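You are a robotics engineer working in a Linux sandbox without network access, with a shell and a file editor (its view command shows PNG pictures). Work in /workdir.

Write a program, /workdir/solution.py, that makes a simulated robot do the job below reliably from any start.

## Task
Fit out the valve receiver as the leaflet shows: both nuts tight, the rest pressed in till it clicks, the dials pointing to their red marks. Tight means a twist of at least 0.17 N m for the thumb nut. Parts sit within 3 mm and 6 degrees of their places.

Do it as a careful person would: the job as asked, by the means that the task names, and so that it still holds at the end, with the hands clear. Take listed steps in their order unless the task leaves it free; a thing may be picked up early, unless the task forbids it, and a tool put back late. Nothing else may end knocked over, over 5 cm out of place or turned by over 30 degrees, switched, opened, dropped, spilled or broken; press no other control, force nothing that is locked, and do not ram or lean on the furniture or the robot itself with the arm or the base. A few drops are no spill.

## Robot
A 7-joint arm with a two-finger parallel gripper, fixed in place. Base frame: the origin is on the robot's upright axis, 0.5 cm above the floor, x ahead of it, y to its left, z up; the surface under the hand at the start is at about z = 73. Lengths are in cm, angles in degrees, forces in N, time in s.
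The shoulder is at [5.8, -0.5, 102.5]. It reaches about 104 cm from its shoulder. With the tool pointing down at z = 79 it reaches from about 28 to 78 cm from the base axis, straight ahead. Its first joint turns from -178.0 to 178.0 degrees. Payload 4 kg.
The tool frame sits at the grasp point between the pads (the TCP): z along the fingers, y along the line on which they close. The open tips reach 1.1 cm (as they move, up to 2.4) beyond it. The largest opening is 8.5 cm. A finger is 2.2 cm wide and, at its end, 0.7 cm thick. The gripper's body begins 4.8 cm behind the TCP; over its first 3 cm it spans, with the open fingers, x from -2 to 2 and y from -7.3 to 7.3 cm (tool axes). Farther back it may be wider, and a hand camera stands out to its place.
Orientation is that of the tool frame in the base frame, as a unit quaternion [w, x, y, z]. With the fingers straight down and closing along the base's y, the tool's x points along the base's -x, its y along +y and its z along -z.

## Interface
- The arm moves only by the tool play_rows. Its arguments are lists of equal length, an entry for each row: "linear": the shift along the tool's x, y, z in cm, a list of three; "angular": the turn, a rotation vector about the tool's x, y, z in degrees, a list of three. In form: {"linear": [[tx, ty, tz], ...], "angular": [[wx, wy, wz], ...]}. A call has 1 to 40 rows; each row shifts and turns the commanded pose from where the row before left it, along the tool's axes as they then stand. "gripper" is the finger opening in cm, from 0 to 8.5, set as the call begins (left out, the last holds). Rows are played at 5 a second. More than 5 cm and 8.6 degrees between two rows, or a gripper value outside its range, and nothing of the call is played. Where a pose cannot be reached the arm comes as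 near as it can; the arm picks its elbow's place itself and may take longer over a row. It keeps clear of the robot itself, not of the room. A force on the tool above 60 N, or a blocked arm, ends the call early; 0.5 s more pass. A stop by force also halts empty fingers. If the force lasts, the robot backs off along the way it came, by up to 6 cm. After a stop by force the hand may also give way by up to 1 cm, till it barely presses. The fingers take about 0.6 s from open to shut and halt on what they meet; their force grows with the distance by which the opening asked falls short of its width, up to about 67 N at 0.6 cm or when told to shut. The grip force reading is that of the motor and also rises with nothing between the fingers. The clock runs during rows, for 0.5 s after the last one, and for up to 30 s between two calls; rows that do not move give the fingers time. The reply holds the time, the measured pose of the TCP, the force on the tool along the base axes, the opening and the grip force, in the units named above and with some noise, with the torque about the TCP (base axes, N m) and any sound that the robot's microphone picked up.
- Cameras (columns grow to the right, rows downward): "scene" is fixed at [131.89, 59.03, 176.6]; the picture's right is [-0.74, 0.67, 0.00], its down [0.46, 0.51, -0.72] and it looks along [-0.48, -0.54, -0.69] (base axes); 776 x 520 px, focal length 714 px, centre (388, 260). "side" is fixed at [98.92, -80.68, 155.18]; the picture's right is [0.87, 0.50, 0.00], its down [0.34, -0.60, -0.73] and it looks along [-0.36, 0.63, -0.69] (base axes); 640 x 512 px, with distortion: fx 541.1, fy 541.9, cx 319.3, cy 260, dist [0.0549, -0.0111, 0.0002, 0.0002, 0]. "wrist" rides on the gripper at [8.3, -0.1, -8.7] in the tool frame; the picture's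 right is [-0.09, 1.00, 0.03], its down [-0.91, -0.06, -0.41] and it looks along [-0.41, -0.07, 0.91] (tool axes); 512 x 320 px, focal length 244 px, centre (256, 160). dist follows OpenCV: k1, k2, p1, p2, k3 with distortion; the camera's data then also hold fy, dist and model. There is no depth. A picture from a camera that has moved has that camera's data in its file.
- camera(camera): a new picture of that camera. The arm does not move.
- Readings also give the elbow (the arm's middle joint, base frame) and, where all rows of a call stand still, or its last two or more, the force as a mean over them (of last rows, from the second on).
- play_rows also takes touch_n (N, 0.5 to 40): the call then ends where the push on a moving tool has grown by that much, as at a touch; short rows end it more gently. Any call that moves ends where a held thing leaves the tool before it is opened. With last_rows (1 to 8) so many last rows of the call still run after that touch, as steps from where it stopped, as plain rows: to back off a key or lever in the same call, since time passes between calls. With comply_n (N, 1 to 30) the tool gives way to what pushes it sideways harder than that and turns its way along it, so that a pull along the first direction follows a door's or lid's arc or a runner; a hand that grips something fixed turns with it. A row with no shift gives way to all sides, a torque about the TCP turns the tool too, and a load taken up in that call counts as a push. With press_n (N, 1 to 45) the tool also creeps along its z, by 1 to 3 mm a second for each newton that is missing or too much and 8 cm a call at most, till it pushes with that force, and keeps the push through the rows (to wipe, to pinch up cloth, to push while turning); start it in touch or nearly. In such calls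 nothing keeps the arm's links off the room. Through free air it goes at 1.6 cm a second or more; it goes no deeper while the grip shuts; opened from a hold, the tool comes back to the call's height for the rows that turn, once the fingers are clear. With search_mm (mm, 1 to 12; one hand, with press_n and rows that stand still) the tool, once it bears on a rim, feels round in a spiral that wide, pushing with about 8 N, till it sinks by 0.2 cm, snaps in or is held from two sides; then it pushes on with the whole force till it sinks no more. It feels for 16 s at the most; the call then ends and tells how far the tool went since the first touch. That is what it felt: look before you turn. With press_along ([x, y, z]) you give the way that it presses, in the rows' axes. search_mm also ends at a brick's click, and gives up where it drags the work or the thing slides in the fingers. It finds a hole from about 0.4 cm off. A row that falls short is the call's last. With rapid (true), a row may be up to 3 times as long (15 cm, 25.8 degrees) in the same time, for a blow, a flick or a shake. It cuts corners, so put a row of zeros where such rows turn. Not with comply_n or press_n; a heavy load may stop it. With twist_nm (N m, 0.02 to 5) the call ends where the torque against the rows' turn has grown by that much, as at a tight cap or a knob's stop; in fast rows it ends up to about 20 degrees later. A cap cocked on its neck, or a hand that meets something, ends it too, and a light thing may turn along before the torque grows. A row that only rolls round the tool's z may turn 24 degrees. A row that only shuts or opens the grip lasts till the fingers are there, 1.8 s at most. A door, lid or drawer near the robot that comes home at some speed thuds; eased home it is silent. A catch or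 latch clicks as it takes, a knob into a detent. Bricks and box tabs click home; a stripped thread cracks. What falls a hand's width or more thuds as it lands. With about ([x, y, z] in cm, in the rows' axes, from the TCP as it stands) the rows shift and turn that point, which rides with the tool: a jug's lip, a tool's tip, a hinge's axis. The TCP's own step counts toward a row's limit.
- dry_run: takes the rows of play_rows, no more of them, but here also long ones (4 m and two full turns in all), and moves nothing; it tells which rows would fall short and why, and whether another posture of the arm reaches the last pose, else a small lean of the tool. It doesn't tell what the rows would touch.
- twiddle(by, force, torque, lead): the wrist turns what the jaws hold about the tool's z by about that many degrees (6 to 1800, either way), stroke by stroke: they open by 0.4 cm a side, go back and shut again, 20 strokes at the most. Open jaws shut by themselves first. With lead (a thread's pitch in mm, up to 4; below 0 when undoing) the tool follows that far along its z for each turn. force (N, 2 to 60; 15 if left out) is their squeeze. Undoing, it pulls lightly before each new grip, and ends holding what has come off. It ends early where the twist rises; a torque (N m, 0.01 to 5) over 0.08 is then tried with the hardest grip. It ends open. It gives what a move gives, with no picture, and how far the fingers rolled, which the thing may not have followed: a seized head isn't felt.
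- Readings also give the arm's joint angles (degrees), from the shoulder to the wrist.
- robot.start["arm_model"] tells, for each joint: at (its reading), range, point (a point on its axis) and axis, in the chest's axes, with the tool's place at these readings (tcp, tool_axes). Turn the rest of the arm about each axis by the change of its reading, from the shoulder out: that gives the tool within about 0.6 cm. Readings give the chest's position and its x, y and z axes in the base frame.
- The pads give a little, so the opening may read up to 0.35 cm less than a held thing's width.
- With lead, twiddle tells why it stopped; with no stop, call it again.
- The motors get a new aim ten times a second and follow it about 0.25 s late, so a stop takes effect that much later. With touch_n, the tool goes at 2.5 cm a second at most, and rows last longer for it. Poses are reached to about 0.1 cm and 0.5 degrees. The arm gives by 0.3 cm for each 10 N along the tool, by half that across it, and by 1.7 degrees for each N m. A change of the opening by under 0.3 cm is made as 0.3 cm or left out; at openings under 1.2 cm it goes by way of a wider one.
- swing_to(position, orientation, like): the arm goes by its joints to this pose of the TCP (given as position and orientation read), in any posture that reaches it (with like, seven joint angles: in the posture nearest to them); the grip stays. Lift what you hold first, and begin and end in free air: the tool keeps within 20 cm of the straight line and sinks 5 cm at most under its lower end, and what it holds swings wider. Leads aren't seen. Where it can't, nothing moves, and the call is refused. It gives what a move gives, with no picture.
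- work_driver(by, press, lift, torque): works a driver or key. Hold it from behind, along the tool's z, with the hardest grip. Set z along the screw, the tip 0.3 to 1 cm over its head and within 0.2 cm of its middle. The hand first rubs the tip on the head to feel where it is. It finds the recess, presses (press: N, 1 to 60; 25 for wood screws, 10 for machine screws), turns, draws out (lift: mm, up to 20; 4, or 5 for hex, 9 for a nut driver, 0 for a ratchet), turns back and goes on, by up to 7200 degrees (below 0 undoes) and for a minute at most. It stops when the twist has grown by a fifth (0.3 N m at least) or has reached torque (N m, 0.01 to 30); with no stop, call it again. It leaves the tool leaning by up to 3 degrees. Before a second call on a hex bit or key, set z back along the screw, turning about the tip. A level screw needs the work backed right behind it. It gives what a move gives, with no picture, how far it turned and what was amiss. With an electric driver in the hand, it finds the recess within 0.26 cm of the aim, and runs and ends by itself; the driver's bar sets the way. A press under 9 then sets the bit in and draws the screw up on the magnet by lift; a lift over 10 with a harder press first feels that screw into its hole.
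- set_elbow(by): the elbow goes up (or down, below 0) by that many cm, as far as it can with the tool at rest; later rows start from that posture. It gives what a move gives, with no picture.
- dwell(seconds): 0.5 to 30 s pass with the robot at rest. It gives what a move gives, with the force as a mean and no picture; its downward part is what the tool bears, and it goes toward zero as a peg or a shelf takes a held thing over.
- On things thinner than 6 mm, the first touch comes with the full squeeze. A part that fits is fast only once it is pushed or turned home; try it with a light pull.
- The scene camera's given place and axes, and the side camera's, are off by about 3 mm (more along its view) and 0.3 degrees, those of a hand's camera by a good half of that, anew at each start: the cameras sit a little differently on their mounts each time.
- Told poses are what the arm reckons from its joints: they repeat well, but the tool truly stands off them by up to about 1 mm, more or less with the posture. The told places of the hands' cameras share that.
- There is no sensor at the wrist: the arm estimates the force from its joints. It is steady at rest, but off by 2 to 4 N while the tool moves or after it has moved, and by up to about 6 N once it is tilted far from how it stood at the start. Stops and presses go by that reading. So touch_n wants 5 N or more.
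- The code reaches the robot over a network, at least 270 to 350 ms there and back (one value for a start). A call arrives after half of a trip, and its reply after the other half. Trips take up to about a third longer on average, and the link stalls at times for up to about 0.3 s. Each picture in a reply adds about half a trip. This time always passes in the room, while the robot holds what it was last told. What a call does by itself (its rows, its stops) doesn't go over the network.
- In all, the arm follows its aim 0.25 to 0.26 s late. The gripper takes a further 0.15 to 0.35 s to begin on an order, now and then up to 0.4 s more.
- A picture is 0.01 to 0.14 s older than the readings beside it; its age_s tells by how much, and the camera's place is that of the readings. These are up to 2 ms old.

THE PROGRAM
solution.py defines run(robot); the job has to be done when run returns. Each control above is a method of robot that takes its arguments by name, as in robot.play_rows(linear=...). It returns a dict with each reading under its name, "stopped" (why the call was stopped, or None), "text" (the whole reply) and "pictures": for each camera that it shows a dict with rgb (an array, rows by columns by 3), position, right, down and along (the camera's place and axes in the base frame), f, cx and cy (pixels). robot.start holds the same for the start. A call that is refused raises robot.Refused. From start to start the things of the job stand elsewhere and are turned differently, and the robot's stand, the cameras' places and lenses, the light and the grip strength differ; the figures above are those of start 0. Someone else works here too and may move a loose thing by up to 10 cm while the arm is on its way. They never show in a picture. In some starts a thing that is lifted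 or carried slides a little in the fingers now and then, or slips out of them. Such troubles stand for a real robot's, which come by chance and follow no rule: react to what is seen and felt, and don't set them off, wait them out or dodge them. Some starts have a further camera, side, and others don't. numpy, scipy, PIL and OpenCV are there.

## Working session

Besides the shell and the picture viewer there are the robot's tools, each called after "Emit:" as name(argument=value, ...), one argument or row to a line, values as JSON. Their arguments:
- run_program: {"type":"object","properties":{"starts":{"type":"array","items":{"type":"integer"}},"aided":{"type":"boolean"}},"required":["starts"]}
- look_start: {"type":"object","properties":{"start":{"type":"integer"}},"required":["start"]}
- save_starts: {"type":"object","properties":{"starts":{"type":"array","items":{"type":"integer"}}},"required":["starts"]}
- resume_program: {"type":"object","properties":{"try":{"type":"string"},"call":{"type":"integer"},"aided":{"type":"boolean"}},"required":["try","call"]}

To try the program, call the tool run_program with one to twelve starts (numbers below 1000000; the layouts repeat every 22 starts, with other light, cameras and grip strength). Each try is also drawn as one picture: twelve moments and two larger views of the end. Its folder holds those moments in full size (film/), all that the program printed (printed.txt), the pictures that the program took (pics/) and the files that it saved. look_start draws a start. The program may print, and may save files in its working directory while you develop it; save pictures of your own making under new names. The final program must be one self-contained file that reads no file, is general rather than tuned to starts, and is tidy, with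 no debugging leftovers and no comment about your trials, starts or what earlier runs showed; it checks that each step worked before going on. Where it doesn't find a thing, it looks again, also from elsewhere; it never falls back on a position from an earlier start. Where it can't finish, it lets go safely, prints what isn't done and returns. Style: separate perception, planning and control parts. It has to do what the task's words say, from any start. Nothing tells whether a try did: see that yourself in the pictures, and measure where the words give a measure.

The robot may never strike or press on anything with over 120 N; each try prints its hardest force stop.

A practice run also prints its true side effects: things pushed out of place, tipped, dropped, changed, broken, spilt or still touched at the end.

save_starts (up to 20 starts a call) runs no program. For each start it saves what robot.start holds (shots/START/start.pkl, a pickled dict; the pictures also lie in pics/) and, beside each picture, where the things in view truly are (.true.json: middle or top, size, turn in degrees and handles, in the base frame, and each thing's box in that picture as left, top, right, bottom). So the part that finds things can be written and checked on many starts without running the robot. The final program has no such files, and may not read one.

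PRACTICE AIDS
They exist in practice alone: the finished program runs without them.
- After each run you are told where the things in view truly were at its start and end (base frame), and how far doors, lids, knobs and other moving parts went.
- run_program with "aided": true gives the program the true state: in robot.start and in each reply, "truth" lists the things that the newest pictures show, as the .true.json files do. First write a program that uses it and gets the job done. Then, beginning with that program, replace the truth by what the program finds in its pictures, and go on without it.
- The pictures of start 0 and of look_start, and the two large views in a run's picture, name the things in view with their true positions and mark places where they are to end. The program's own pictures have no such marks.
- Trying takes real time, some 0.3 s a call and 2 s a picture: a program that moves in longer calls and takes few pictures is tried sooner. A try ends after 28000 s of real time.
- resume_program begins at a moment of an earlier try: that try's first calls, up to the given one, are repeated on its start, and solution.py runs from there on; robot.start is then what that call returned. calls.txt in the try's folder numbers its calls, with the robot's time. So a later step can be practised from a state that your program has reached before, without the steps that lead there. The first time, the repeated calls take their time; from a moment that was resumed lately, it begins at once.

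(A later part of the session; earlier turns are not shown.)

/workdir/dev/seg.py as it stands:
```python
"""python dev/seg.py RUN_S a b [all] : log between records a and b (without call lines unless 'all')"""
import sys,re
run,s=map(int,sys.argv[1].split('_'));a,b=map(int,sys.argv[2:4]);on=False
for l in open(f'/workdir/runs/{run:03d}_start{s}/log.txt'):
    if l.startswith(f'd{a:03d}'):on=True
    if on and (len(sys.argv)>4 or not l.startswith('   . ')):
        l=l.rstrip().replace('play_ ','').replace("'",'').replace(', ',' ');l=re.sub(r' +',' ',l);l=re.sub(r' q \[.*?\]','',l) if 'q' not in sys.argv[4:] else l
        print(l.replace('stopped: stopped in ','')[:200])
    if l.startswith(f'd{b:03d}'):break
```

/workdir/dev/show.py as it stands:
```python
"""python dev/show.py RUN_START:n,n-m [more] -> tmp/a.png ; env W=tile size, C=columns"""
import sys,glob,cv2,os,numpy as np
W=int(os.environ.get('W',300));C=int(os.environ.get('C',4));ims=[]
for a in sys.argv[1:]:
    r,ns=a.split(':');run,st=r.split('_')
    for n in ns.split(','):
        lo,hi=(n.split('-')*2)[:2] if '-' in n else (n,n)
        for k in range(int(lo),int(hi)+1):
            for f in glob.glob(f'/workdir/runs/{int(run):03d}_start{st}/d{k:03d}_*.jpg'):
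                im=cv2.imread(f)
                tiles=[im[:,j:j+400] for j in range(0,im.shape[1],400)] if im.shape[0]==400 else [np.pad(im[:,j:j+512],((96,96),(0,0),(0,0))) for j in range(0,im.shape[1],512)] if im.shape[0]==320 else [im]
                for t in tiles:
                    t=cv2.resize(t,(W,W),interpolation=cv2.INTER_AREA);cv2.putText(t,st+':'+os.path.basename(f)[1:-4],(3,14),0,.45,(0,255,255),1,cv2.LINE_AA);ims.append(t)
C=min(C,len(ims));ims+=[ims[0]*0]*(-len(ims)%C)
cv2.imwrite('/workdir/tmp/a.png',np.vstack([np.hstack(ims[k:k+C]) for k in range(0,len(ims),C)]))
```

```bash
cd /workdir && W=320 C=4 python dev/show.py 21_37:122,137,152 && cat src/50_space.py
```

```text
# ======================================================================================
# Planning: the arm's postures and the room that it has
# ======================================================================================

UPPER_ARM, FOREARM, HAND_LENGTH, FULL_STRETCH = 42.07, 31.44, 30.95, 72.8
JOINT_AXES = np.array([Z, Y, -Z, Y, -Z, Y, -Z])
EASY_JOINTS = np.array([[-150, -60, -150, 26, -145, -100, -145], [150, 100, 150, 130, 145, 100, 145]])
UTMOST_JOINTS = np.array([[-170, -90, -170, 12, -171, -114, -171], [170, 120, 170, 141, 171, 114, 171]])


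class Arm:
    """The arm's kinematics, with the elbow kept up."""

    def __init__(self, start):
        self.shoulder = np.array(start["chest position"]) + 6 * X

    def postures(self, tools):
        """The joint angles for each tool pose, for both ways of turning the wrist."""
        wrist = (tools.t - tools.axis * HAND_LENGTH - self.shoulder).reshape(-1, 3)
        bend = np.arccos(np.clip((dot(wrist, wrist) - UPPER_ARM ** 2 - FOREARM ** 2) / (2 * UPPER_ARM * FOREARM), -1, 1))
        pan = np.arctan2(wrist[:, 1], wrist[:, 0])
        stoop = np.arctan2(norm(wrist[:, :2]), wrist[:, 2]) - np.arctan2(np.sin(bend), UPPER_ARM / FOREARM + np.cos(bend))
        M = Rotation.from_euler("ZY", np.c_[pan, stoop + bend]).as_matrix().swapaxes(1, 2) @ (tools.R * [-1, -1, 1])
        joints = np.degrees(np.c_[pan, stoop, 0 * pan, bend, np.arctan2(-M[:, 1, 2], M[:, 0, 2]),
                                  np.arccos(np.clip(M[:, 2, 2], -1, 1)), np.arctan2(-M[:, 2, 1], -M[:, 2, 0])])
        return np.array([joints, wrap(joints * [1, 1, 1, 1, 1, -1, 1] + [0, 0, 0, 0, 180, 0, 180])])

    def chain(self, joints):
        """The elbows, wrists and tool poses for rows of joint angles."""
        turns = [turn(np.outer(angles, axis)) for angles, axis in zip(joints.T, JOINT_AXES)]
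        upper = turns[0] @ turns[1]
        fore = upper @ turns[2] @ turns[3]
        hand = fore @ turns[4] @ turns[5] @ turns[6] * [-1, -1, 1]
        elbows = self.shoulder + UPPER_ARM * upper[..., 2]
        wrists = elbows + FOREARM * fore[..., 2]
        return elbows, wrists, Poses(hand, wrists + HAND_LENGTH * hand[..., 2])

    def spine(self, joints):
        """Points along the middle of the links, for rows of joint angles."""
        elbows, wrists, tools = self.chain(joints)
        knots = [0.7 * self.shoulder + 0.3 * elbows, elbows, wrists, tools.t - 18 * tools.axis]
        return np.concatenate([np.linspace(a, b, 9, axis=1) for a, b in zip(knots, knots[1:])], 1)

    def raised(self, tools, height):
        """Poses straight above others, drawn in as far as the arm's length demands."""
        wrists = tools.t - tools.axis * HAND_LENGTH - self.shoulder
        outward, stretch = wrists * [1, 1, 0], np.maximum(FULL_STRETCH, norm(wrists))
        excess = norm(outward) - np.sqrt(np.maximum(stretch ** 2 - (wrists[..., 2] + height) ** 2, 0))
        return tools.shifted(Z * height - unit(outward) * np.maximum(excess, 0)[..., None])


def strain(joints):
    """The cost of postures near the joints' limits or with a straight wrist; infinite past the limits."""
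    excess = np.maximum((joints[..., None, :] - EASY_JOINTS) / (UTMOST_JOINTS - EASY_JOINTS), 0).max(-2)
    cost = (excess ** 2).sum(-1) + np.maximum(1 - np.abs(joints[..., 5]) / 20, 0)
    return np.where(excess.max(-1) > 1, np.inf, cost)


def lattice(blocks, spacing):
    """Points over the outside of a body made of boxes."""
    points = np.vstack([list(product(*(np.linspace(low, high, int(np.ceil((high - low) / spacing)) + 1)
                                       for low, high in block.T))) for block in blocks])
    return points[~((points[:, None] > blocks[:, 0] + 0.01) & (points[:, None] < blocks[:, 1] - 0.01)).all(2).any(1)]


@cache
def hand_blocks(opening):
    """One finger and the rest of the hand as boxes, with some room round all but the pad."""
    fingers = finger_blocks(opening)
    return np.vstack([fingers[:2], np.vstack([fingers[2:4], body_blocks(opening)]) + [[-0.2], [0.2]]])


@cache
def hand_points(opening):
    """Points close together on the pads, and farther apart on the rest of the hand."""
    fingers = finger_blocks(opening)
    return lattice(fingers[[0, 1, 4, 5]], 0.56), lattice(np.vstack([fingers[[2, 3, 6, 7]], body_blocks(opening)]), 1.4)


class Relief:
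    """A map of the heights of all that stands round a point."""

    def __init__(self, ground, points, centre, half, cell):
        self.corner, self.cell, self.widened = centre[:2] - half, cell, {}
        self.heights = np.float32(ground(level_grid(centre, half, cell)))
        points = points[(np.abs(points - centre)[:, :2] < half - 1).all(1)]
        np.maximum.at(self.heights, self.cells(points), np.float32(points[:, 2]))

    def cells(self, points):
        return tuple(np.clip((points[..., k] - self.corner[k]) / self.cell + 0.5, 0, len(self.heights) - 1).astype(int)
                     for k in (0, 1))

    def gaps(self, points, margin):
        """For each set of points, how far it could sink if everything were wider by the margin."""
        if margin not in self.widened:
            reach = norm(level_grid((0, 0, 0), int(margin / self.cell), 1)) * self.cell <= margin
            self.widened[margin] = cv2.dilate(self.heights, reach.astype(np.uint8))
        return (points[..., 2] - self.widened[margin][self.cells(points)]).min(-1)


class Room:
    """The free space over the bench, with one part (the one being handled) left out."""

    def __init__(self, arm, bench, but=None):
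        self.arm, self.ground, self.points = arm, bench.safe_ground, bench.obstacles(but)
        self.relief = Relief(self.ground, self.points, arm.shoulder, 110, 0.4)
        self.swing_floor = bench.table + (12 if bench.lost else 7)
        self.close_ups = {}

    def close_up(self, point):
        """A finer relief round a point."""
        key = tuple(np.round(point[:2]))
        if key not in self.close_ups:
            self.close_ups[key] = Relief(self.ground, self.points, point, 13, 0.1)
        return self.close_ups[key]

    def arm_gaps(self, joints):
        return self.relief.gaps(self.arm.spine(joints), 4.0) - 4.6

    def hand_gaps(self, tools, opening, margin, load=np.empty((0, 3))):
        pads, body = hand_points(round(opening, 1))
        return self.relief.gaps(tools(np.vstack([pads[::5], body, load])), margin)

    def swing_is_clear(self, start, end, opening, load):
        joints = np.linspace(start, end, int(np.abs(end - start) @ [3, 3, 2, 2, 1, 1, 0.5] / 4) + 2)
        tools = self.arm.chain(joints)[2]
        arm_gaps = self.arm_gaps(joints)
        return (tools(np.vstack([*hand_points(round(opening)), load]))[..., 2].min() > self.swing_floor
                and self.hand_gaps(tools, opening, 2.1, load).min() > 2.2
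                and arm_gaps.min() >= min(2.0, *arm_gaps[[0, -1]]))

    def route(self, tool, joints, goal, wrist_way, opening, load):
        """How to get to a goal: a pose to rise to, and the posture to swing to before coming down; or None."""
        way = np.abs(self.arm.postures(tool)[:, 0] - joints).sum(1).argmin()
        for rise, fall in sorted(product((0, 3, 6, 9, 13, 18, 26, 36), repeat=2), key=sum):
            above = self.arm.raised(tool, rise)
            start = joints + wrap(self.arm.postures(above) - self.arm.postures(tool))[way, 0]
            end, arrival = (self.arm.postures(self.arm.raised(goal, height))[wrist_way, 0] for height in (fall, 0))
            if np.isfinite(strain(end)) and np.abs(end - arrival).max() < 70 and self.swing_is_clear(start, end, opening, load):
                return above, end
        return None

    def swing_legs(self, start, end):
        """The postures at which to break a swing so that the tool keeps near a straight line in each leg."""
        path = self.arm.chain(np.linspace(start, end, 11))[2].t
        if norm(path - np.linspace(path[0], path[-1], 11)).max() < 14 and path[:, 2].min() > path[[0, -1], 2].min() - 3:
            return [end]
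        return self.swing_legs(start, (start + end) / 2) + self.swing_legs((start + end) / 2, end)

    def viewpoint(self, mount, point, distance, joints, others, wanted):
        """A tool pose and wrist way for seeing a point from a wanted side, but not as the other views do; or None."""
        sides = np.array([Z] + [turn(level(a) * tilt) @ Z for tilt in (15, 30, 45, 58) for a in range(0, 360, 30)])
        sides, ups, ranges = map(np.array, zip(*product(sides, map(level, range(0, 360, 30)), (1, 1.2, 1.5, 2))))
        right = unit(np.cross(ups, sides))
        R = np.stack([right, np.cross(right, sides), -sides], 2) @ mount.R.T
        tools = Poses(R, point + sides * ranges[:, None] * distance - R @ mount.t)
        postures = self.arm.postures(tools)
        costs = strain(postures) + np.abs(postures - joints).max(-1) / 120 + 2 * ranges
        costs += np.min([(8 - 6 * side[2]) * (1 - sides @ side) for side in wanted], 0)
        costs += 4 * (self.relief.gaps(point + sides[:, None] * np.arange(2.0, 25)[:, None], 0.6) < 0)
        for view in others:
            costs += 4 * np.maximum(1 - angle_between(sides, view.camera.t - point) / 50, 0)
        for way, index in zip(*np.unravel_index(np.argsort(costs, None)[:np.isfinite(costs).sum()], costs.shape)):
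            if (all(self.hand_gaps(tools[[index]], opening, 1.7)[0] > 1.5 for opening in (8.5, 1.5))
                    and self.arm_gaps(postures[way, [index]])[0] > 1):
                return tools[index], way
        return None
```

View /workdir/tmp/a.png

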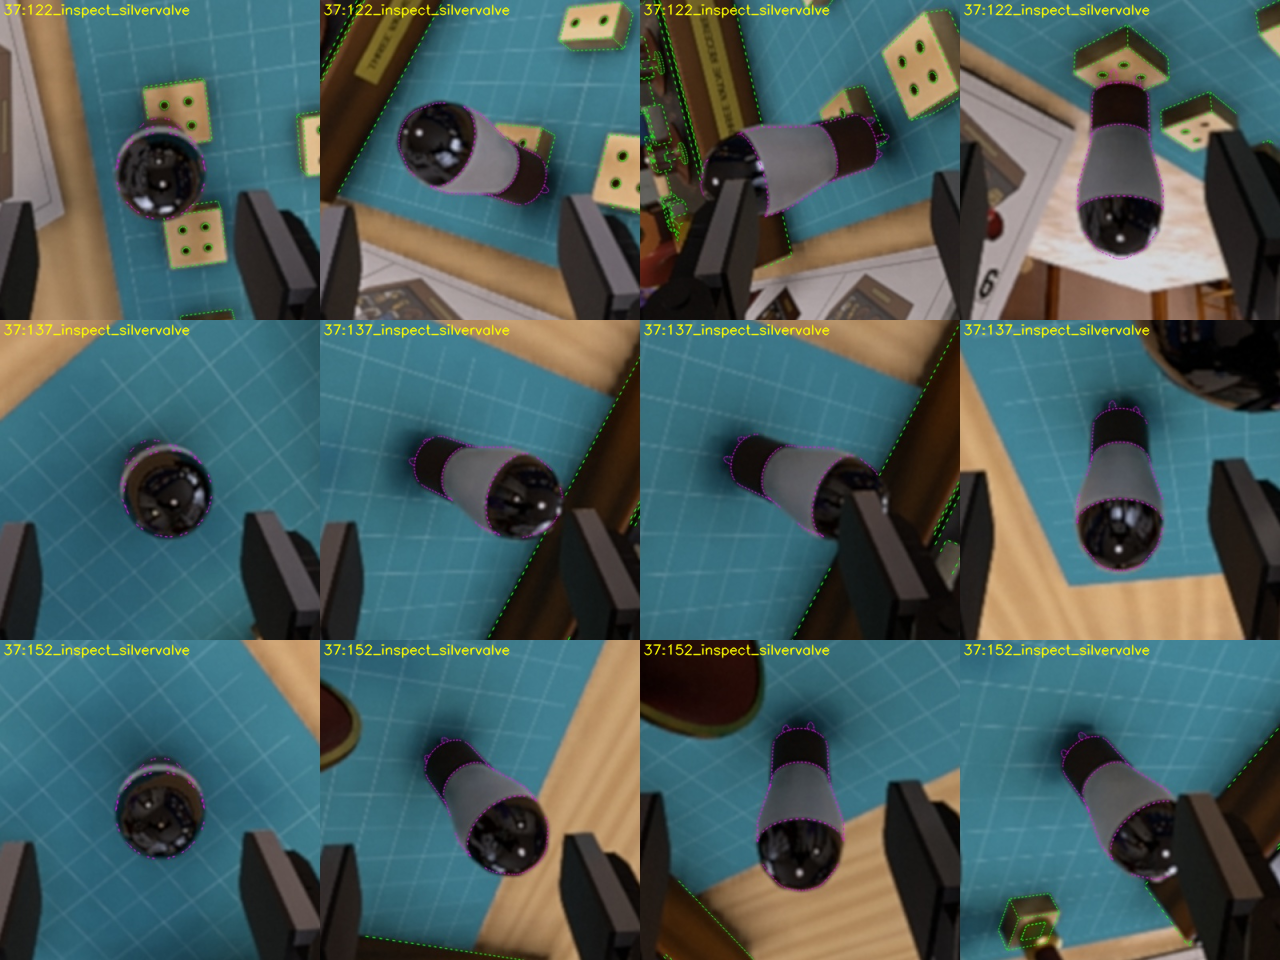

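```bash
cd /workdir && python dev/seg.py 21_37 105 121 | cut -c1-170 | grep -v "^moment\|neighbour\|relay\|refit\|tumbled" | head -90
```

```text
d105_inspect_goldvalve q 0.61 true-est [-0.02 -0.01 -0.02] tilt 0/0 yaw -51.0/129
plan direct 0.6 lean 12.0 [0. 0. 1.04] 5.2 gold valve back 0.0
hover shift [-0.06 -0.04 0. ]
d106_hover_goldvalve q 0.48 true-est [ 0.03 0.02 -0.02] tilt 0/0 yaw -51.0/-51
width 3.29 for 3.4 arrived True
hold q 0.56 [ 0.06 -0. 0.01] [ 0.44 -0.81 -0.09] other 0.56 [ 0.06 -0. 0.01] [ 0.42 -0.83 -0.09]
d107_lifted_goldvalve q 0.44 true-est [ 0.01 0.03 -0.05] tilt 0/1 yaw -51.0/-51
seating 0.6 lean 10.0
hold q 0.81 [ 0.05 -0. 0.01] [ 0.24 -0.55 -0.05] other 0.82 [ 0.08 -0. -0.06] [ 0.2 -0.56 -0.04]
cabinet [-0.1 -0.15 0.31] [-0.42 -0.15 -0.17] support 0.59 share 0.42
d108_seat_goldvalve q 0.69 true-est [-0.03 0.04 -0.1 ] tilt 2/2 yaw 110.0/109
hold q 0.80 [ 0.05 -0. 0.02] [ 0.27 -0.4 -0.06] other 0.80 [ 0.09 -0.01 -0.06] [ 0.22 -0.39 -0.04]
cabinet [ 0. 0.02 -0.02] [-0.12 0.01 0. ] support 0.56 share 0.40
d109_seat_goldvalve q 0.66 true-est [-0.06 0.07 -0.07] tilt 2/2 yaw 110.0/109
poke [0. 0. 0.] [ 0.08 -0.11 0.07] [ 0.05 -0.1 0.06] elev 55
d110_stuck_goldvalve q 0.64 true-est [ 0.03 0.04 -0.06] tilt 2/1 yaw 110.0/109
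poke [-0.13 0.05 0. ] [ 0.02 0.03 -0.44] [ 0.02 0.03 -0.44] elev 55
pressed 12 [-0. -0.01 -0.42] [ 0.42 -0.23 0.06] [-1.07 0.23 6.57] lead [-0.08 -0.05 0. 0. 0. 0. ]
CLICK [-0. -0.01 -0.42] [ 0.32 0.01 -0. ]
eased [-0.02 0.03 0.07] [ 0.2 -0.77 89.82]
cabinet [ 0.04 -0.02 0.02] [ 0. -0.02 -0.03] support 0.58 share 0.37
d111_done_goldvalve q 0.61 true-est [-0.03 0.04 0.01] tilt 1/1 yaw 109.0/19
== red valve attempt 1 call 912 t 2110 cpu 143 wall 3169
board [ 0.03 -0.02 -0.04] support 0.47
d112_inspect_redvalve q 0.70 true-est [ 0.03 0.08 -0.03] tilt 85/86 yaw 56.0/-129
hover shift [-0.02 0.01 -0.01]
d113_hover_redvalve q 0.69 true-est [ 0.06 0.07 -0.03] tilt 85/85 yaw 56.0/-129
width 3.29 for 3.4 arrived True
hold q 0.57 [ 0.03 -0.02 0.01] [ 0.12 -0.59 -0.56] other 0.60 [-0.02 -0.02 0.01] [ 0.23 -1.28 -0.63]
d114_lifted_redvalve q 0.57 true-est [ 0.05 0.07 -0.02] tilt 85/85 yaw 58.0/-126
laying 0.0 [ 76.56 -11.47 75.12] [-0.96 -0.25 0.14]
== red valve attempt 2 call 939 t 2186 cpu 154 wall 3252
board [0.06 0.02 0.11] support 0.50
d115_inspect_redvalve q 0.65 true-est [-0.03 0.02 -0.18] tilt 85/86 yaw 13.0/-91
plan direct 2.4 lean 55.0 [-0.4 -0. 1.74] 5.2 red valve back 0.0
hover shift [-0.1 -0.06 -0.02]
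d116_hover_redvalve q 0.81 true-est [ 0.07 0.05 -0.18] tilt 85/86 yaw 13.0/-158
width 3.33 for 3.4 arrived True
hold q 0.78 [-0. -0.02 0.01] [ 0.64 -2.2 -0.42] other 0.78 [ 0.03 -0.02 -0.08] [ 0.69 -2.18 -0.43]
d117_lifted_redvalve q 0.67 true-est [ 0.12 0.04 -0.17] tilt 84/84 yaw 15.0/-165
seating 1.0 lean 31.0
hold q 0.28 [-0. -0.01 0.01] [ 0.33 -1.87 -0.21] other 0.28 [-0.01 -0.01 0.02] [ 0.34 -1.89 -0.26]
cabinet [-0.08 0.01 -0.11] [ 0.04 -0.23 -0.04] support 0.41 share 0.25
d118_seat_redvalve q 0.16 true-est [ 0.14 0.03 -0.1 ] tilt 1/1 yaw -161.0/20
hold q 0.13 [-0.04 0.01 -0. ] [ 0.02 -3.38 -0.04] other 0.23 [ 0.01 0.04 -0.33] [ -3.82 -36.77 1.94]
cabinet [ 0.83 0.22 -0.48] [-0.66 -0.16 -0.01] support 0.37 share 0.23
d119_seat_redvalve q 0.02 true-est [ 0.12 0.07 -0.17] tilt 1/2 yaw -161.0/19
poke [0. 0. 0.] [0.06 0.1 0.75] [0.09 0.11 0.74] elev 42
d120_stuck_redvalve q 0.06 true-est [ 0.1 0. -0.09] tilt 2/2 yaw -161.0/20
poke [-0.35 -0.05 0. ] [-0.3 0.05 0.75] [-0.22 0.04 0.74] elev 42
poke [-0.38 -0.02 0. ] [-0.37 0. 0.75] [-0.24 0.05 0.73] elev 42
poke [-0.36 -0.05 -3. ] [-0.3 -0.03 0.74] [-0.22 0.13 0.72] elev 42
poke [-0.36 -0.06 3. ] [-0.36 -0. 0.75] [-0.21 0.08 0.74] elev 42
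poke [-0.31 -0.08 -2. ] [-0.26 -0.08 0.76] [-0.22 0.03 0.74] elev 42
poke [-0.36 -0.06 4. ] [-0.28 -0.04 0.71] [-0.14 0.01 0.74] elev 42
poke [-0.42 -0. 0. ] [-0.34 0.07 0.75] [-0.27 0.17 0.75] elev 42
poke [-0.34 -0.06 4. ] [-0.27 0.04 0.74] [-0.16 0.1 0.72] elev 42
poke [-0.4 -0.04 -4. ] [-0.34 0.05 0.75] [-0.21 0.13 0.73] elev 42
poke [-0.4 -0.01 2. ] [-0.3 0.12 0.74] [-0.19 0.2 0.73] elev 42
poke [-0.3 -0.12 1. ] [-0.28 -0.04 0.75] [-0.16 0.02 0.71] elev 42
poke [-0.35 -0.07 -5. ] [-0.35 -0.11 0.74] [-0.32 -0.09 0.72] elev 42
poke [-0.35 -0.06 5. ] [-0.2 -0.07 0.66] [-0.17 -0.01 0.3 ] elev 42
pressed 20 [-0.01 0.02 -0.08] [ 0.72 -0.45 -2.54] [-3.05 -3.72 18.96] lead [-0.13 -0.09 0. 0.42 0.13 -2.5 ]
pressed 30 [-0.03 0.03 -0.37] [ 1.34 -0.64 -2.61] [-3.86 -3.29 26.05] lead [-0.33 -0.39 0.01 0.2 1.13 -2.54]
pressed 40 [-0.14 0.06 -0.53] [ 1.86 0.48 -1.28] [-7.79 -3.18 37.88] lead [-0.55 -0.73 0.02 -0. 2.44 -1. ]
CLICK [-0.14 0.04 -0.52] [ 1.64 0.47 -1.34]
eased [-0.31 0.08 0.71] [ 1.22 -0.49 3.43]
cabinet [-0.44 0.01 0.15] [ 0.48 0.23 -0.14] support 0.41 share 0.26
d121_done_redvalve q -0.12 true-est [ 0.07 -0.02 0.52] tilt 3/2 yaw -161.0/19
```

```bash
cd /workdir && python dev/seg.py 21_37 84 90 | cut -c1-170 | grep -v "^moment\|neighbour\|relay\|refit\|tumbled" | head -40; cat dev/track.py; python dev/track.py 21_37 | head -40
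```

```text
d084_inspect_greencoil q 0.84 true-est [-0. -0.01 -0.03] tilt 0/0 yaw -52.0/-53
plan direct 0.0 lean 0.0 [0. 0. 1.15] 3.2 green coil back 0.0
hover shift [-0.05 -0.05 -0. ]
d085_hover_greencoil q 0.70 true-est [ 0.05 0.05 -0.03] tilt 0/0 yaw -52.0/-53
width 1.29 for 1.4 arrived True
hold q 0.22 [0.04 0. 0.02] [-0.28 0.02 0.53] other 0.24 [-0.08 0.01 -0.07] [-0.66 2.42 0.19]
d086_lifted_greencoil q 0.23 true-est [ 0.05 0.06 -0.15] tilt 1/0 yaw -53.0/-53
seating 0.0 lean 1.0
hold q 0.13 [ 0.01 -0.01 0.01] [0.81 5.42 0.48] other 0.24 [ 1.04 -0. 1.01] [ 0.76 -36.49 0.33]
cabinet [-0.08 -0.11 -0.13] [ 0.38 -0.31 0.15] support 0.50 share 0.36
d087_seat_greencoil q 0.14 true-est [-0.15 -0.08 -1.01] tilt 1/5 yaw -160.0/-161
hold q 0.12 [0.07 0. 0.05] [-0.04 4.78 -0.04] other 0.23 [ 0.92 -0.02 1.16] [ -0.57 -34.39 1.57]
cabinet [-0.02 0.01 0.01] [-0. -0.18 -0.02] support 0.51 share 0.35
d088_seat_greencoil q 0.09 true-est [-0.29 -0.15 -0.89] tilt 6/1 yaw -160.0/-160
poke [0. 0. 0.] [-0.2 0.01 0.96] [-0.36 0.03 0.95] elev 61
d089_stuck_greencoil q 0.07 true-est [-0.29 -0.06 -0.84] tilt 4/1 yaw -161.0/-161
poke [-0.07 -0.01 0. ] [-0.19 -0.11 0.95] [-0.27 -0.12 0.94] elev 61
poke [-0.11 0.02 0. ] [-0.29 -0.07 0.94] [-0.38 -0.09 0.93] elev 61
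poke [-0.11 0.03 0. ] [-0.27 0.03 0.96] [-0.31 0. 0.95] elev 61
poke [-0.12 0.03 0. ] [-0.27 -0.08 0.98] [-0.25 -0.05 0.95] elev 61
poke [-0.13 0.05 0. ] [-0.18 0.07 0.97] [-0.4 0.04 0.96] elev 61
poke [-0.13 0.05 0. ] [-0.26 0. 0.98] [-0.3 0.04 0.97] elev 61
poke [-0.39 0.02 0. ] [-0.55 -0.03 0.96] [-0.61 -0.06 0.94] elev 61
poke [-0.39 0.02 0. ] [-0.52 0.03 0.94] [-0.6 0.04 0.08] elev 61
pressed 20 [ 0.22 -0.09 -0.1 ] [ 0.63 -1.64 -0.03] [-5.45 -2.38 19.08] lead [-0.13 -0.09 -0. 0.1 -1.5 -0.01]
CLICK [ 0.2 -0.07 -0.09] [ 0.4 -1.68 -0.02]
eased [0.4 0.04 0.92] [ -3.08 0.33 179.88]
cabinet [ 0.09 0.07 -0.02] [ 0.11 -0.08 -0.06] support 0.46 share 0.34
d090_done_greencoil q 0.47 true-est [0.04 0.04 0.06] tilt 0/1 yaw -161.0/19
import sys,pickle,numpy as np
def records(run,s):
    with open(f'/workdir/runs/{run:03d}_start{s}/views.pkl','rb') as f:
        while True:
            try:yield pickle.load(f)
            except EOFError:return
for a in sys.argv[1:]:
    run,s=map(int,a.split('_'));last={};out=[]
    for r in records(run,s):
        for t in r['truth'] or []:
            for k in ('cabinet','leaflet','board','shirt'):
                if k in t['name']:
                    c=np.r_[t['centre'],t.get('yaw',0)/4]
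                    if k in last and np.linalg.norm(c-last[k])>0.6: out.append(f"{r['name']} {k} {np.round((c-last[k])*[1,1,1,4],1).tolist()}");last[k]=c
                    last.setdefault(k,c)
    print(a,'; '.join(out))
21_37 d121_done_redvalve cabinet [0.3, 0.4, 0.0, -2.0]; d131_seat_silvervalve cabinet [0.6, 0.4, 0.0, 0.0]; d131_seat_silvervalve board [0.6, 0.3, 0.0, 0.0]; d143_seat_silvervalve cabinet [0.9, 0.2, 0.0, 0.0]; d143_seat_silvervalve board [0.6, 0.1, 0.0, 1.0]; d149_seat_silvervalve cabinet [0.7, 0.3, 0.0, 0.0]; d152_inspect_silvervalve board [0.6, 0.2, 0.0, 0.0]; d158_seat_silvervalve cabinet [0.6, 0.4, 0.0, 0.0]
```

```bash
cd /workdir; W=420 C=3 python dev/show.py 21_37:117-121,87
```

```text
(no output)
```

View /workdir/tmp/a.png

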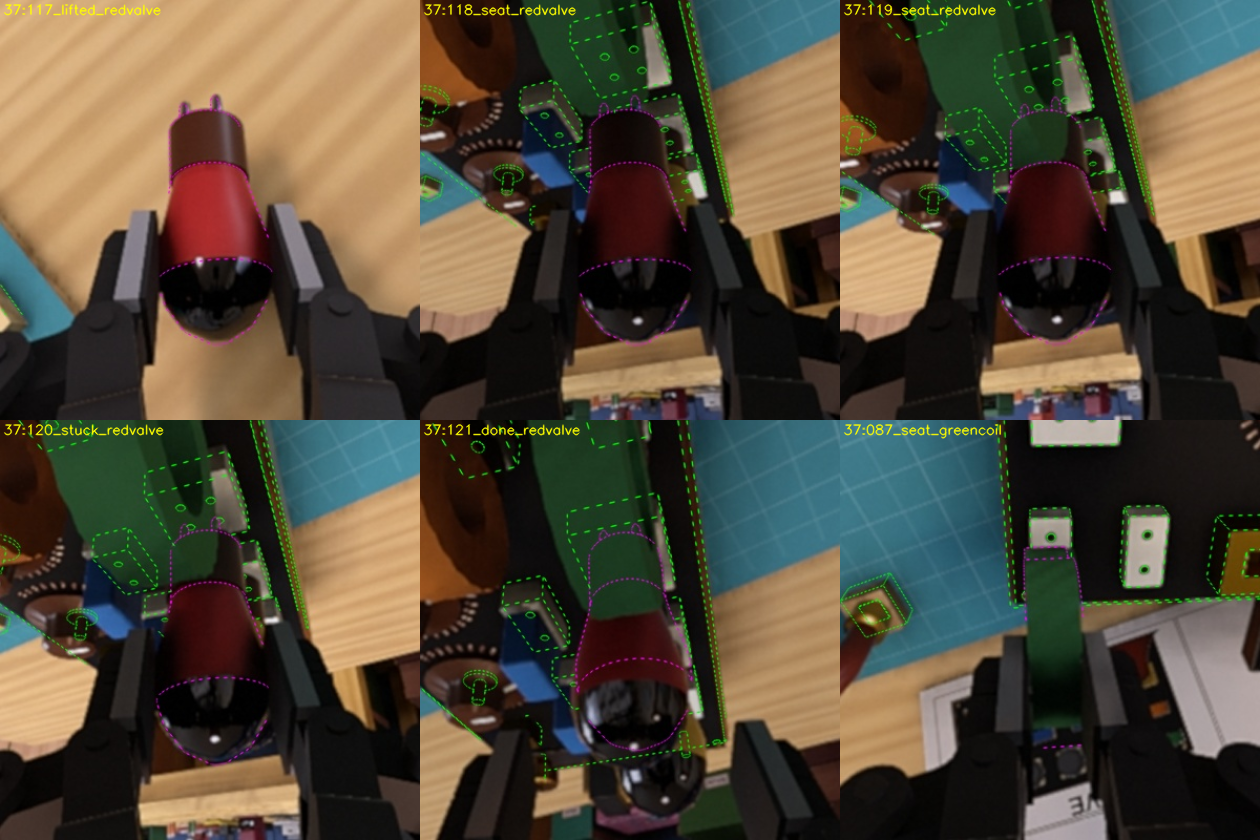

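```bash
cd /workdir && cat src/30_vision.py
```

```text
# ======================================================================================
# Perception: pictures, and the fitting of shapes to them
# ======================================================================================


@dataclass
class Mount:
    """The wrist camera's pose in the tool frame, as told and as calibrated."""
    told: Pose
    true: Pose


class View:
    """One picture together with the pose of its camera."""

    def __init__(self, picture, mount=None, opening=None):
        axes = Rotation.from_matrix(np.c_[picture["right"], picture["down"], picture["along"]])
        self.camera = Pose(axes.as_matrix(), picture["position"])
        self.opening = opening
        if mount:
            self.tool = self.camera @ mount.told.inverse
            self.camera = self.tool @ mount.true
        self.rgb = np.ascontiguousarray(picture["rgb"], np.uint8)
        self.focal = picture["f"]
        self.centre = np.array([picture["cx"], picture["cy"]]) - 0.5
        self.size = np.array(self.rgb.shape[1::-1])
        self.votes = {}

    def from_tool(self):
        """The same picture with the tool frame as its world."""
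        view = copy(self)
        view.camera, view.tool = self.tool.inverse @ self.camera, Pose()
        return view

    def project(self, points):
        local = self.camera.inverse(points)
        return self.centre + self.focal * local[..., :2] / np.maximum(local[..., 2:], 1.0)

    def shows(self, points, border=3):
        """Whether points lie in the picture and not behind the fingers."""
        pixels = self.project(points)
        shown = ((pixels >= border) & (pixels < self.size - 1 - border)).all(-1)
        if self.opening is not None:
            between = np.abs(self.tool.inverse(points)[..., 1]) < self.opening / 2 - 0.1
            column, row = np.moveaxis(np.clip(pixels, 0, self.size - 1).astype(int), -1, 0)
            shown &= between | ~self.finger_mask[row, column]
        return shown

    def shadow(self, clouds):
        """The pixels covered by the convex hulls of these clouds of points."""
        mask = np.zeros(self.rgb.shape[:2], np.uint8)
        for cloud in clouds:
            if (self.camera.inverse(cloud)[:, 2] > 1).any():
                cv2.fillConvexPoly(mask, cv2.convexHull(self.project(cloud).astype(np.int32)), 1)
        return mask

    @cached_property
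    def finger_mask(self):
        blocks = [] if self.opening is None else finger_blocks(self.opening)
        return cv2.dilate(self.shadow(self.tool(corners(block)) for block in blocks), np.ones((7, 7))) > 0

    def uncovered(self, bodies, within=None):
        """Which cells of a map of votes show neither these placed shapes nor the fingers."""
        free = (self.shadow(pose(cloud) for shape, pose in bodies for cloud in shape.hulls) == 0) & ~self.finger_mask
        return np.pad(free if within is None else free & (self.shadow([within]) > 0), 1)

    @cached_property
    def tones(self):
        """Lightness and two colour differences, scaled so that equal steps are equally telling."""
        red, green, blue = np.moveaxis((self.rgb.astype(np.float32) / 255 + 0.02) ** 0.75, -1, 0)
        tones = np.dstack([(red + green + blue) / 3, red - green, 0.7 * ((red + green) / 2 - blue)])
        return cv2.GaussianBlur(tones, (0, 0), 0.6)

    @cached_property
    def hsv(self):
        return cv2.split(cv2.cvtColor(cv2.GaussianBlur(self.rgb, (0, 0), 0.7), cv2.COLOR_RGB2HSV_FULL))

    @cached_property
    def table(self):
        """For each pixel, from 0 to 100, whether it has the wood colour that rules the picture's middle."""
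        hue, saturation, value = (channel.astype(np.float32) for channel in self.hsv)
        chroma = np.dstack(cv2.polarToCart(saturation, hue * np.float32(np.pi / 128)))
        row, column = np.nonzero(cv2.erode(self.likeness("table") * ~self.finger_mask, np.ones((15, 15))) > 0.5)
        if len(row) < 4000:
            return np.zeros(hue.shape, np.uint8)
        pick = even_picks(np.exp(-0.5 * (norm(np.c_[column, row] - self.centre) / 80) ** 2), 2000)
        samples, bright = chroma[row[pick], column[pick]], value[row[pick], column[pick]]
        near = norm(samples - np.median(samples, 0)) < 40
        for _ in range(4):
            distance = norm(samples - samples[near].mean(0))
            near = distance <= max(20, np.percentile(distance, 20))
        whiten = np.linalg.cholesky(np.linalg.inv(np.cov(samples[near].T) + 16 * np.eye(2))).astype(np.float32)
        alike = np.clip(2.2 - norm((chroma - samples[near].mean(0)) @ whiten) / 2, 0, 1)
        return (100 * alike * np.interp(value / np.median(bright[near]), [0.3, 0.55, 1.15, 1.4], [0, 1, 1, 0])).astype(np.uint8)

    @cached_property
    def edge_votes(self):
        """For eight directions and each pixel, from 0 to 100, whether an edge runs that way close by."""
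        across, down = (cv2.Sobel(self.tones, -1, *order, scale=1 / 8) for order in ((1, 0), (0, 1)))
        xx, yy, xy = dot(across, across), dot(down, down), dot(across, down)
        votes = []
        for angle in np.arange(8) * np.pi / 4:
            bias = float(np.cos(angle)) * (yy - xx) / 2 - float(np.sin(angle)) * xy
            strength = np.maximum(np.sqrt(np.abs((xx + yy) / 2 + bias)) - np.sqrt(np.abs((xx + yy) / 2 - bias)) - 0.006, 0)
            clarity = cv2.GaussianBlur(100 * strength / (strength + 0.03), (0, 0), 0.7)
            votes.append(np.pad(np.where(self.finger_mask, 0, clarity).astype(np.uint8), 1))
        return np.array(votes)

    def likeness(self, material):
        """For each pixel, from 0 to 1, whether it has this material's colour."""
        steps, best = np.arange(256, dtype=np.float32), 0
        for hue, saturation, value in COLOURS[material]:
            beyond = [(np.abs(wrap(steps * 360 / 256 - sum(hue) / 2)) - (hue[1] - hue[0]) / 2) / 8]
            beyond += [np.maximum(low - steps / 255, steps / 255 - high) / 0.12 for low, high in (saturation, value)]
            h, s, v = (cv2.LUT(channel, np.clip(1 - excess, 0, 1)) for channel, excess in zip(self.hsv, beyond))
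            best = np.maximum(best, h * s * v)
        return best

    def vote(self, material):
        """For each pixel, from -100 to 100, whether it speaks for this material; 0 where nothing is seen."""
        if material not in self.votes:
            vote = cv2.GaussianBlur(self.likeness(material) * (200 - self.table * np.float32(1.2)) - 100, (0, 0), 0.8)
            self.votes[material] = np.pad(np.where(self.finger_mask, 0, vote).astype(np.int8), 1)
        return self.votes[material]

    def cells(self, pixels):
        """The rows and columns of pixels in a map of votes."""
        return tuple(np.clip(pixels[..., k] + 1.5, 0, self.size[k] + 1).astype(int) for k in (1, 0))

    def nearest_edges(self, pixels, normals, reach):
        """Along each normal, the distance to the most likely edge and how clear it is (0 to 1)."""
        step = max(0.5, reach / 6)
        offsets = np.arange(-14, 15) * step
        lines = pixels[:, None] + normals[:, None] * offsets[:, None]
        aside = normals[:, None, ::-1] * [0.6, -0.6]
        one, other = (cv2.remap(self.tones, (lines + shift).astype(np.float32), None, cv2.INTER_CUBIC,
                                borderMode=cv2.BORDER_REPLICATE) for shift in (aside, -aside))
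        middle = (one + other) / 2
        slope = norm(middle[:, 2:] - middle[:, :-2]) / min(2 * step, 2.0)
        skew = norm(one - other)[:, 2:-2] / 1.2
        before, here, after = slope[:, :-2], slope[:, 1:-1], slope[:, 2:]
        strength = np.maximum(here - 1.5 * skew - 0.002, 0) * ((here >= before) & (here > after))
        clarity = strength / (strength + 0.02)
        best = np.argmax(clarity * np.exp(-0.5 * (offsets[2:-2] / reach) ** 2), 1)
        pick = np.arange(len(best)), best
        bend = np.minimum(before[pick] + after[pick] - 2 * here[pick], -1e-9)
        return offsets[best + 2] + step * np.clip((before[pick] - after[pick]) / (2 * bend), -1, 1), clarity[pick]


class Tracing:
    """The edges of a shape that one view should show, and their match with the picture."""

    def __init__(self, shape, pose, view, screens=()):
        points, spans, materials, crease = shape.outline(pose.inverse(view.camera.t))
        keep = view.shows(pose(points))
        for screen, placed in screens:
            keep &= ~screen.hides(placed.inverse(pose(points)), placed.inverse(view.camera.t))
        self.view, self.points, self.spans = view, points[keep], spans[keep]
        self.materials, self.share = materials[keep], keep.sum() / (len(keep) + 1e-9)
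        self.trust = np.where(crease[keep], 0.4, 1.0)

    def match(self, pose, reach):
        """Pixel distances to the picture's edges, their change with a shift, lengths and clarity."""
        view, placed = self.view, pose(self.points)
        pixels = view.project(placed)
        along = view.project(pose(self.points + self.spans)) - pixels
        normals = unit(along)[:, ::-1] * [-1, 1]
        misses, clarity = view.nearest_edges(pixels, normals, reach)
        local = view.camera.inverse(placed)
        inward = -dot(normals, local[:, :2]) / local[:, 2]
        rates = np.c_[normals, inward] @ view.camera.R.T * view.focal / local[:, 2:]
        return misses, rates, np.minimum(norm(along), 6) * self.trust, clarity

    def evidence(self, pose):
        """How much more of the outline lies on edges than chance gives, relative to its rim's length."""
        misses, _, lengths, clarity = self.match(pose, 1.5)
        pixels = self.view.project(pose(self.points))
        crowding = np.maximum(1 - norm(pixels[:, None] - pixels) / 3, 0) @ lengths / np.maximum(lengths, 3)
        rim = cv2.arcLength(cv2.convexHull(pixels.astype(np.float32)), True)
        return lengths / np.maximum(crowding, 1) @ (clarity / (1 + (misses / 1.2) ** 2) ** 2 - 0.2) / (rim + 5)

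    def contrast(self, pose):
        """From -1 to 1, how well each material's colour ends where its outline does."""
        pixels = self.view.project(pose(self.points))
        along = self.view.project(pose(self.points + self.spans)) - pixels
        outward, total = unit(along)[:, ::-1] * [-2, 2], 0.0
        lengths = norm(along) * (self.trust == 1) * (self.materials != "hole")
        for material in set(self.materials) - {"hole"}:
            vote, own = self.view.vote(material), self.materials == material
            inner, outer = (vote[self.view.cells(pixels[own] + side * outward[own])] / 200 for side in (-1, 1))
            total += lengths[own] @ (inner - outer)
        return total / (lengths.sum() + 5)


@dataclass
class Fit:
    """A fitted pose, the share of edges that the pictures bear out, and what stays uncertain."""
    pose: Pose
    support: float
    doubt: np.ndarray
    growth: float


def fit_edges(shape, pose, views, doubt, reaches=(5, 4, 3, 2, 1.5, 1.2), screens=(), frame=None):
    """Moves a shape until its edges lie on those in the views.

    doubt is how far the given pose may be off: shifts along and turns about the axes of frame
    (the shape's own if left out) and, if given, its relative size. reaches are search widths in pixels.
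    """
    frame = frame or Pose(pose.R, pose(shape.middle))
    prior = np.diag(np.r_[doubt, 1e-5][:7] ** -2.0)
    moved, information, support = np.zeros(7), prior, 0.0
    for reach in reaches:
        tracings = [t for t in (Tracing(shape, pose, view, screens) for view in views) if len(t.points)]
        if not tracings:
            break
        grown = Pose(pose.R * (1 + moved[6]), pose.t)
        misses, rates, lengths, clarity = map(np.concatenate, zip(*(t.match(grown, reach) for t in tracings)))
        points = grown(np.vstack([t.points for t in tracings]))
        slopes = np.c_[rates @ frame.R, np.radians(np.cross(points - frame.t, rates) @ frame.R),
                       dot(rates, points - pose.t)]
        step = np.zeros(7)
        for width in np.geomspace(1.5 * reach, max(0.4 * reach, 0.8), 5):
            agreement = clarity / (1 + ((misses - slopes @ step) / width) ** 2) ** 2
            weighted = slopes.T * (lengths * agreement / width ** 2)
            information = weighted @ slopes + prior
            step = np.linalg.solve(information, weighted @ misses - prior @ moved)
        moved += step
        pose = pose.turned(turn(frame.R @ step[3:6]), frame.t).shifted(frame.R @ step[:3])
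        frame = frame.shifted(frame.R @ step[:3])
        support = lengths @ agreement / (lengths.sum() + 10)
    return Fit(pose, support, np.sqrt(np.diag(np.linalg.inv(information)))[:6], 1 + moved[6])


def rough_scores(shape, rotations, middles, views):
    """How well the views' colours (-1 to 1) and edges (0 to 1) suit a shape, for many placements."""
    points, labels, names = shape.patches
    colours, edges = np.zeros((2, len(middles)))
    for view in views:
        side = np.argmax(np.einsum("kij,ki->kj", rotations, view.camera.t - middles) @ DIRECTIONS.T, 1)
        turned = (np.swapaxes(rotations, 1, 2) @ view.camera.R).astype(np.float32)
        origins = view.camera.inverse(middles - rotations @ shape.middle).astype(np.float32)
        local = np.concatenate([shape.sketches[side], points[side]], 1) @ turned + origins[:, None]
        pixels = view.centre + view.focal * local[..., :2] / np.maximum(local[..., 2:], 0.1)
        starts, ends, inner = np.split(pixels, [SKETCH, 2 * SKETCH], 1)
        colours += np.array([view.vote(name) for name in names])[(labels[side], *view.cells(inner))].mean(1)
        run = np.rint(np.arctan2(*(ends - starts).T[::-1]).T * 8 / np.pi).astype(int) % 8
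        edges += view.edge_votes[(run, *view.cells(starts))].mean(1)
    return np.array([colours, edges]) / 100 / max(len(views), 1)


def fit_roughly(shape, seeds, views, shift, angle, give_up=-1.0):
    """The best score near the seed poses and its pose, by a narrowing random search."""
    random = np.random.default_rng(0)
    rotations, middles = np.array([seed.R for seed in seeds]), np.array([seed(shape.middle) for seed in seeds])
    heights = middles[:, 2]
    for spread, survivors in zip(0.72 ** np.arange(7), (12, 8, 5, 3, 2, 1, 1)):
        brood = max(150 // len(middles), 3)
        parents = np.repeat(np.arange(len(middles)), brood)
        noise = random.normal(size=(len(parents), 6)) * spread * (np.arange(len(parents)) % brood > 0)[:, None]
        rotations = turn(noise[:, 3:] * angle) @ rotations[parents]
        middles, heights = middles[parents] + noise[:, :3] * shift, heights[parents]
        scores = [0.5, 1] @ rough_scores(shape, rotations, middles, views) - 0.03 * (middles[:, 2] - heights) ** 2
        best = scores.reshape(-1, brood).argmax(1) + np.arange(0, len(parents), brood)
        best = best[np.argsort(-scores[best])[:survivors]]
        rotations, middles, heights = rotations[best], middles[best], heights[best]
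        if scores[best[0]] < give_up:
            break
    return scores[best[0]], Pose(rotations[0], middles[0]) @ Pose(t=-shape.middle)


ROLLS = np.arange(-45, 45)


def pin_marks(shape, pose, view):
    """For each of the ROLLS about its axis, by how much a valve's pins cover pixels unlike those round them."""
    def covered(clouds):
        mask = np.zeros((96, 96), np.uint8)
        for cloud in clouds:
            cv2.fillConvexPoly(mask, cv2.convexHull(np.int32(16 * (zoom * view.project(cloud) + offset))), 1, shift=4)
        return mask

    body, *prongs = (solid.rings.reshape(-1, 3) for solid in shape.solids)
    middle = pose(-0.4 * Z)
    zoom = 24 * view.camera.inverse(middle)[2] / view.focal
    offset = 48 - zoom * view.project(middle)
    tones, shown = (cv2.warpAffine(image, np.c_[zoom * np.eye(2), offset], (96, 96))
                    for image in (view.tones, np.float32(~view.finger_mask)))
    masks = np.array([covered(pose(prong @ R.T) for prong in prongs) for R in turn(np.outer(ROLLS, Z))])
    swept = masks.max(0) * (shown > 0.9)
    if pose.inverse(view.camera.t)[2] > 0:
        swept *= 1 - covered([pose(body)])
    border = cv2.dilate(swept, np.ones((9, 9))) > cv2.dilate(swept, np.ones((5, 5)))
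    if swept.sum() < 100:
        return np.zeros(len(ROLLS))
    features = np.dstack([tones, *np.mgrid[:96, :96] * 0.0006])
    distances = cKDTree(features[border]).query(features[swept > 0], [8])[0][:, 0]
    strange = distances / (distances + 0.06)
    votes = np.zeros((96, 96), np.float32)
    votes[swept > 0] = (strange - np.percentile(strange, [15, 85]).mean()) / 100
    return np.max([np.tensordot(masks, np.roll(votes, shift, (0, 1))) - 0.004 * dot(shift, shift)
                   for shift in product(range(-3, 4), repeat=2)], 0)


def fit_roll(shape, pose, views):
    """A valve's pose, turned about its axis to where the views show its pins."""
    marks = -0.001 * np.abs(np.sign(ROLLS))
    for view in views:
        if angle_between(view.camera.t - pose.t, pose.axis) > 48:
            marks += pin_marks(shape, fit_edges(shape, pose, [view], [0.1, 0.1, 0.1, 1, 1, 0.001], (2, 1.5, 1.2)).pose, view)
    return pose @ Pose(turn(Z * ROLLS[marks.argmax()]))


def calibrate_mount(told, pictures, opening):
    """The wrist camera's true pose in the tool frame, from where its pictures show the pads."""
    view = View(pictures[0])
    view.camera = told
    view.rgb = np.sqrt(255 * np.mean([picture["rgb"] for picture in pictures], 0))
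    pads = Shape(pad_solids(opening))
    fits = [fit_edges(pads, Pose(t=shift), [view], [0.3] * 3 + [0.17] * 3, (6, 5, 4, 3, 2, 1.5, 1),
                      frame=Pose(t=told.t)) for shift in product((-0.2, 0.2), repeat=3)]
    return Mount(told, max(fits, key=lambda fit: fit.support).pose.inverse @ told)
```

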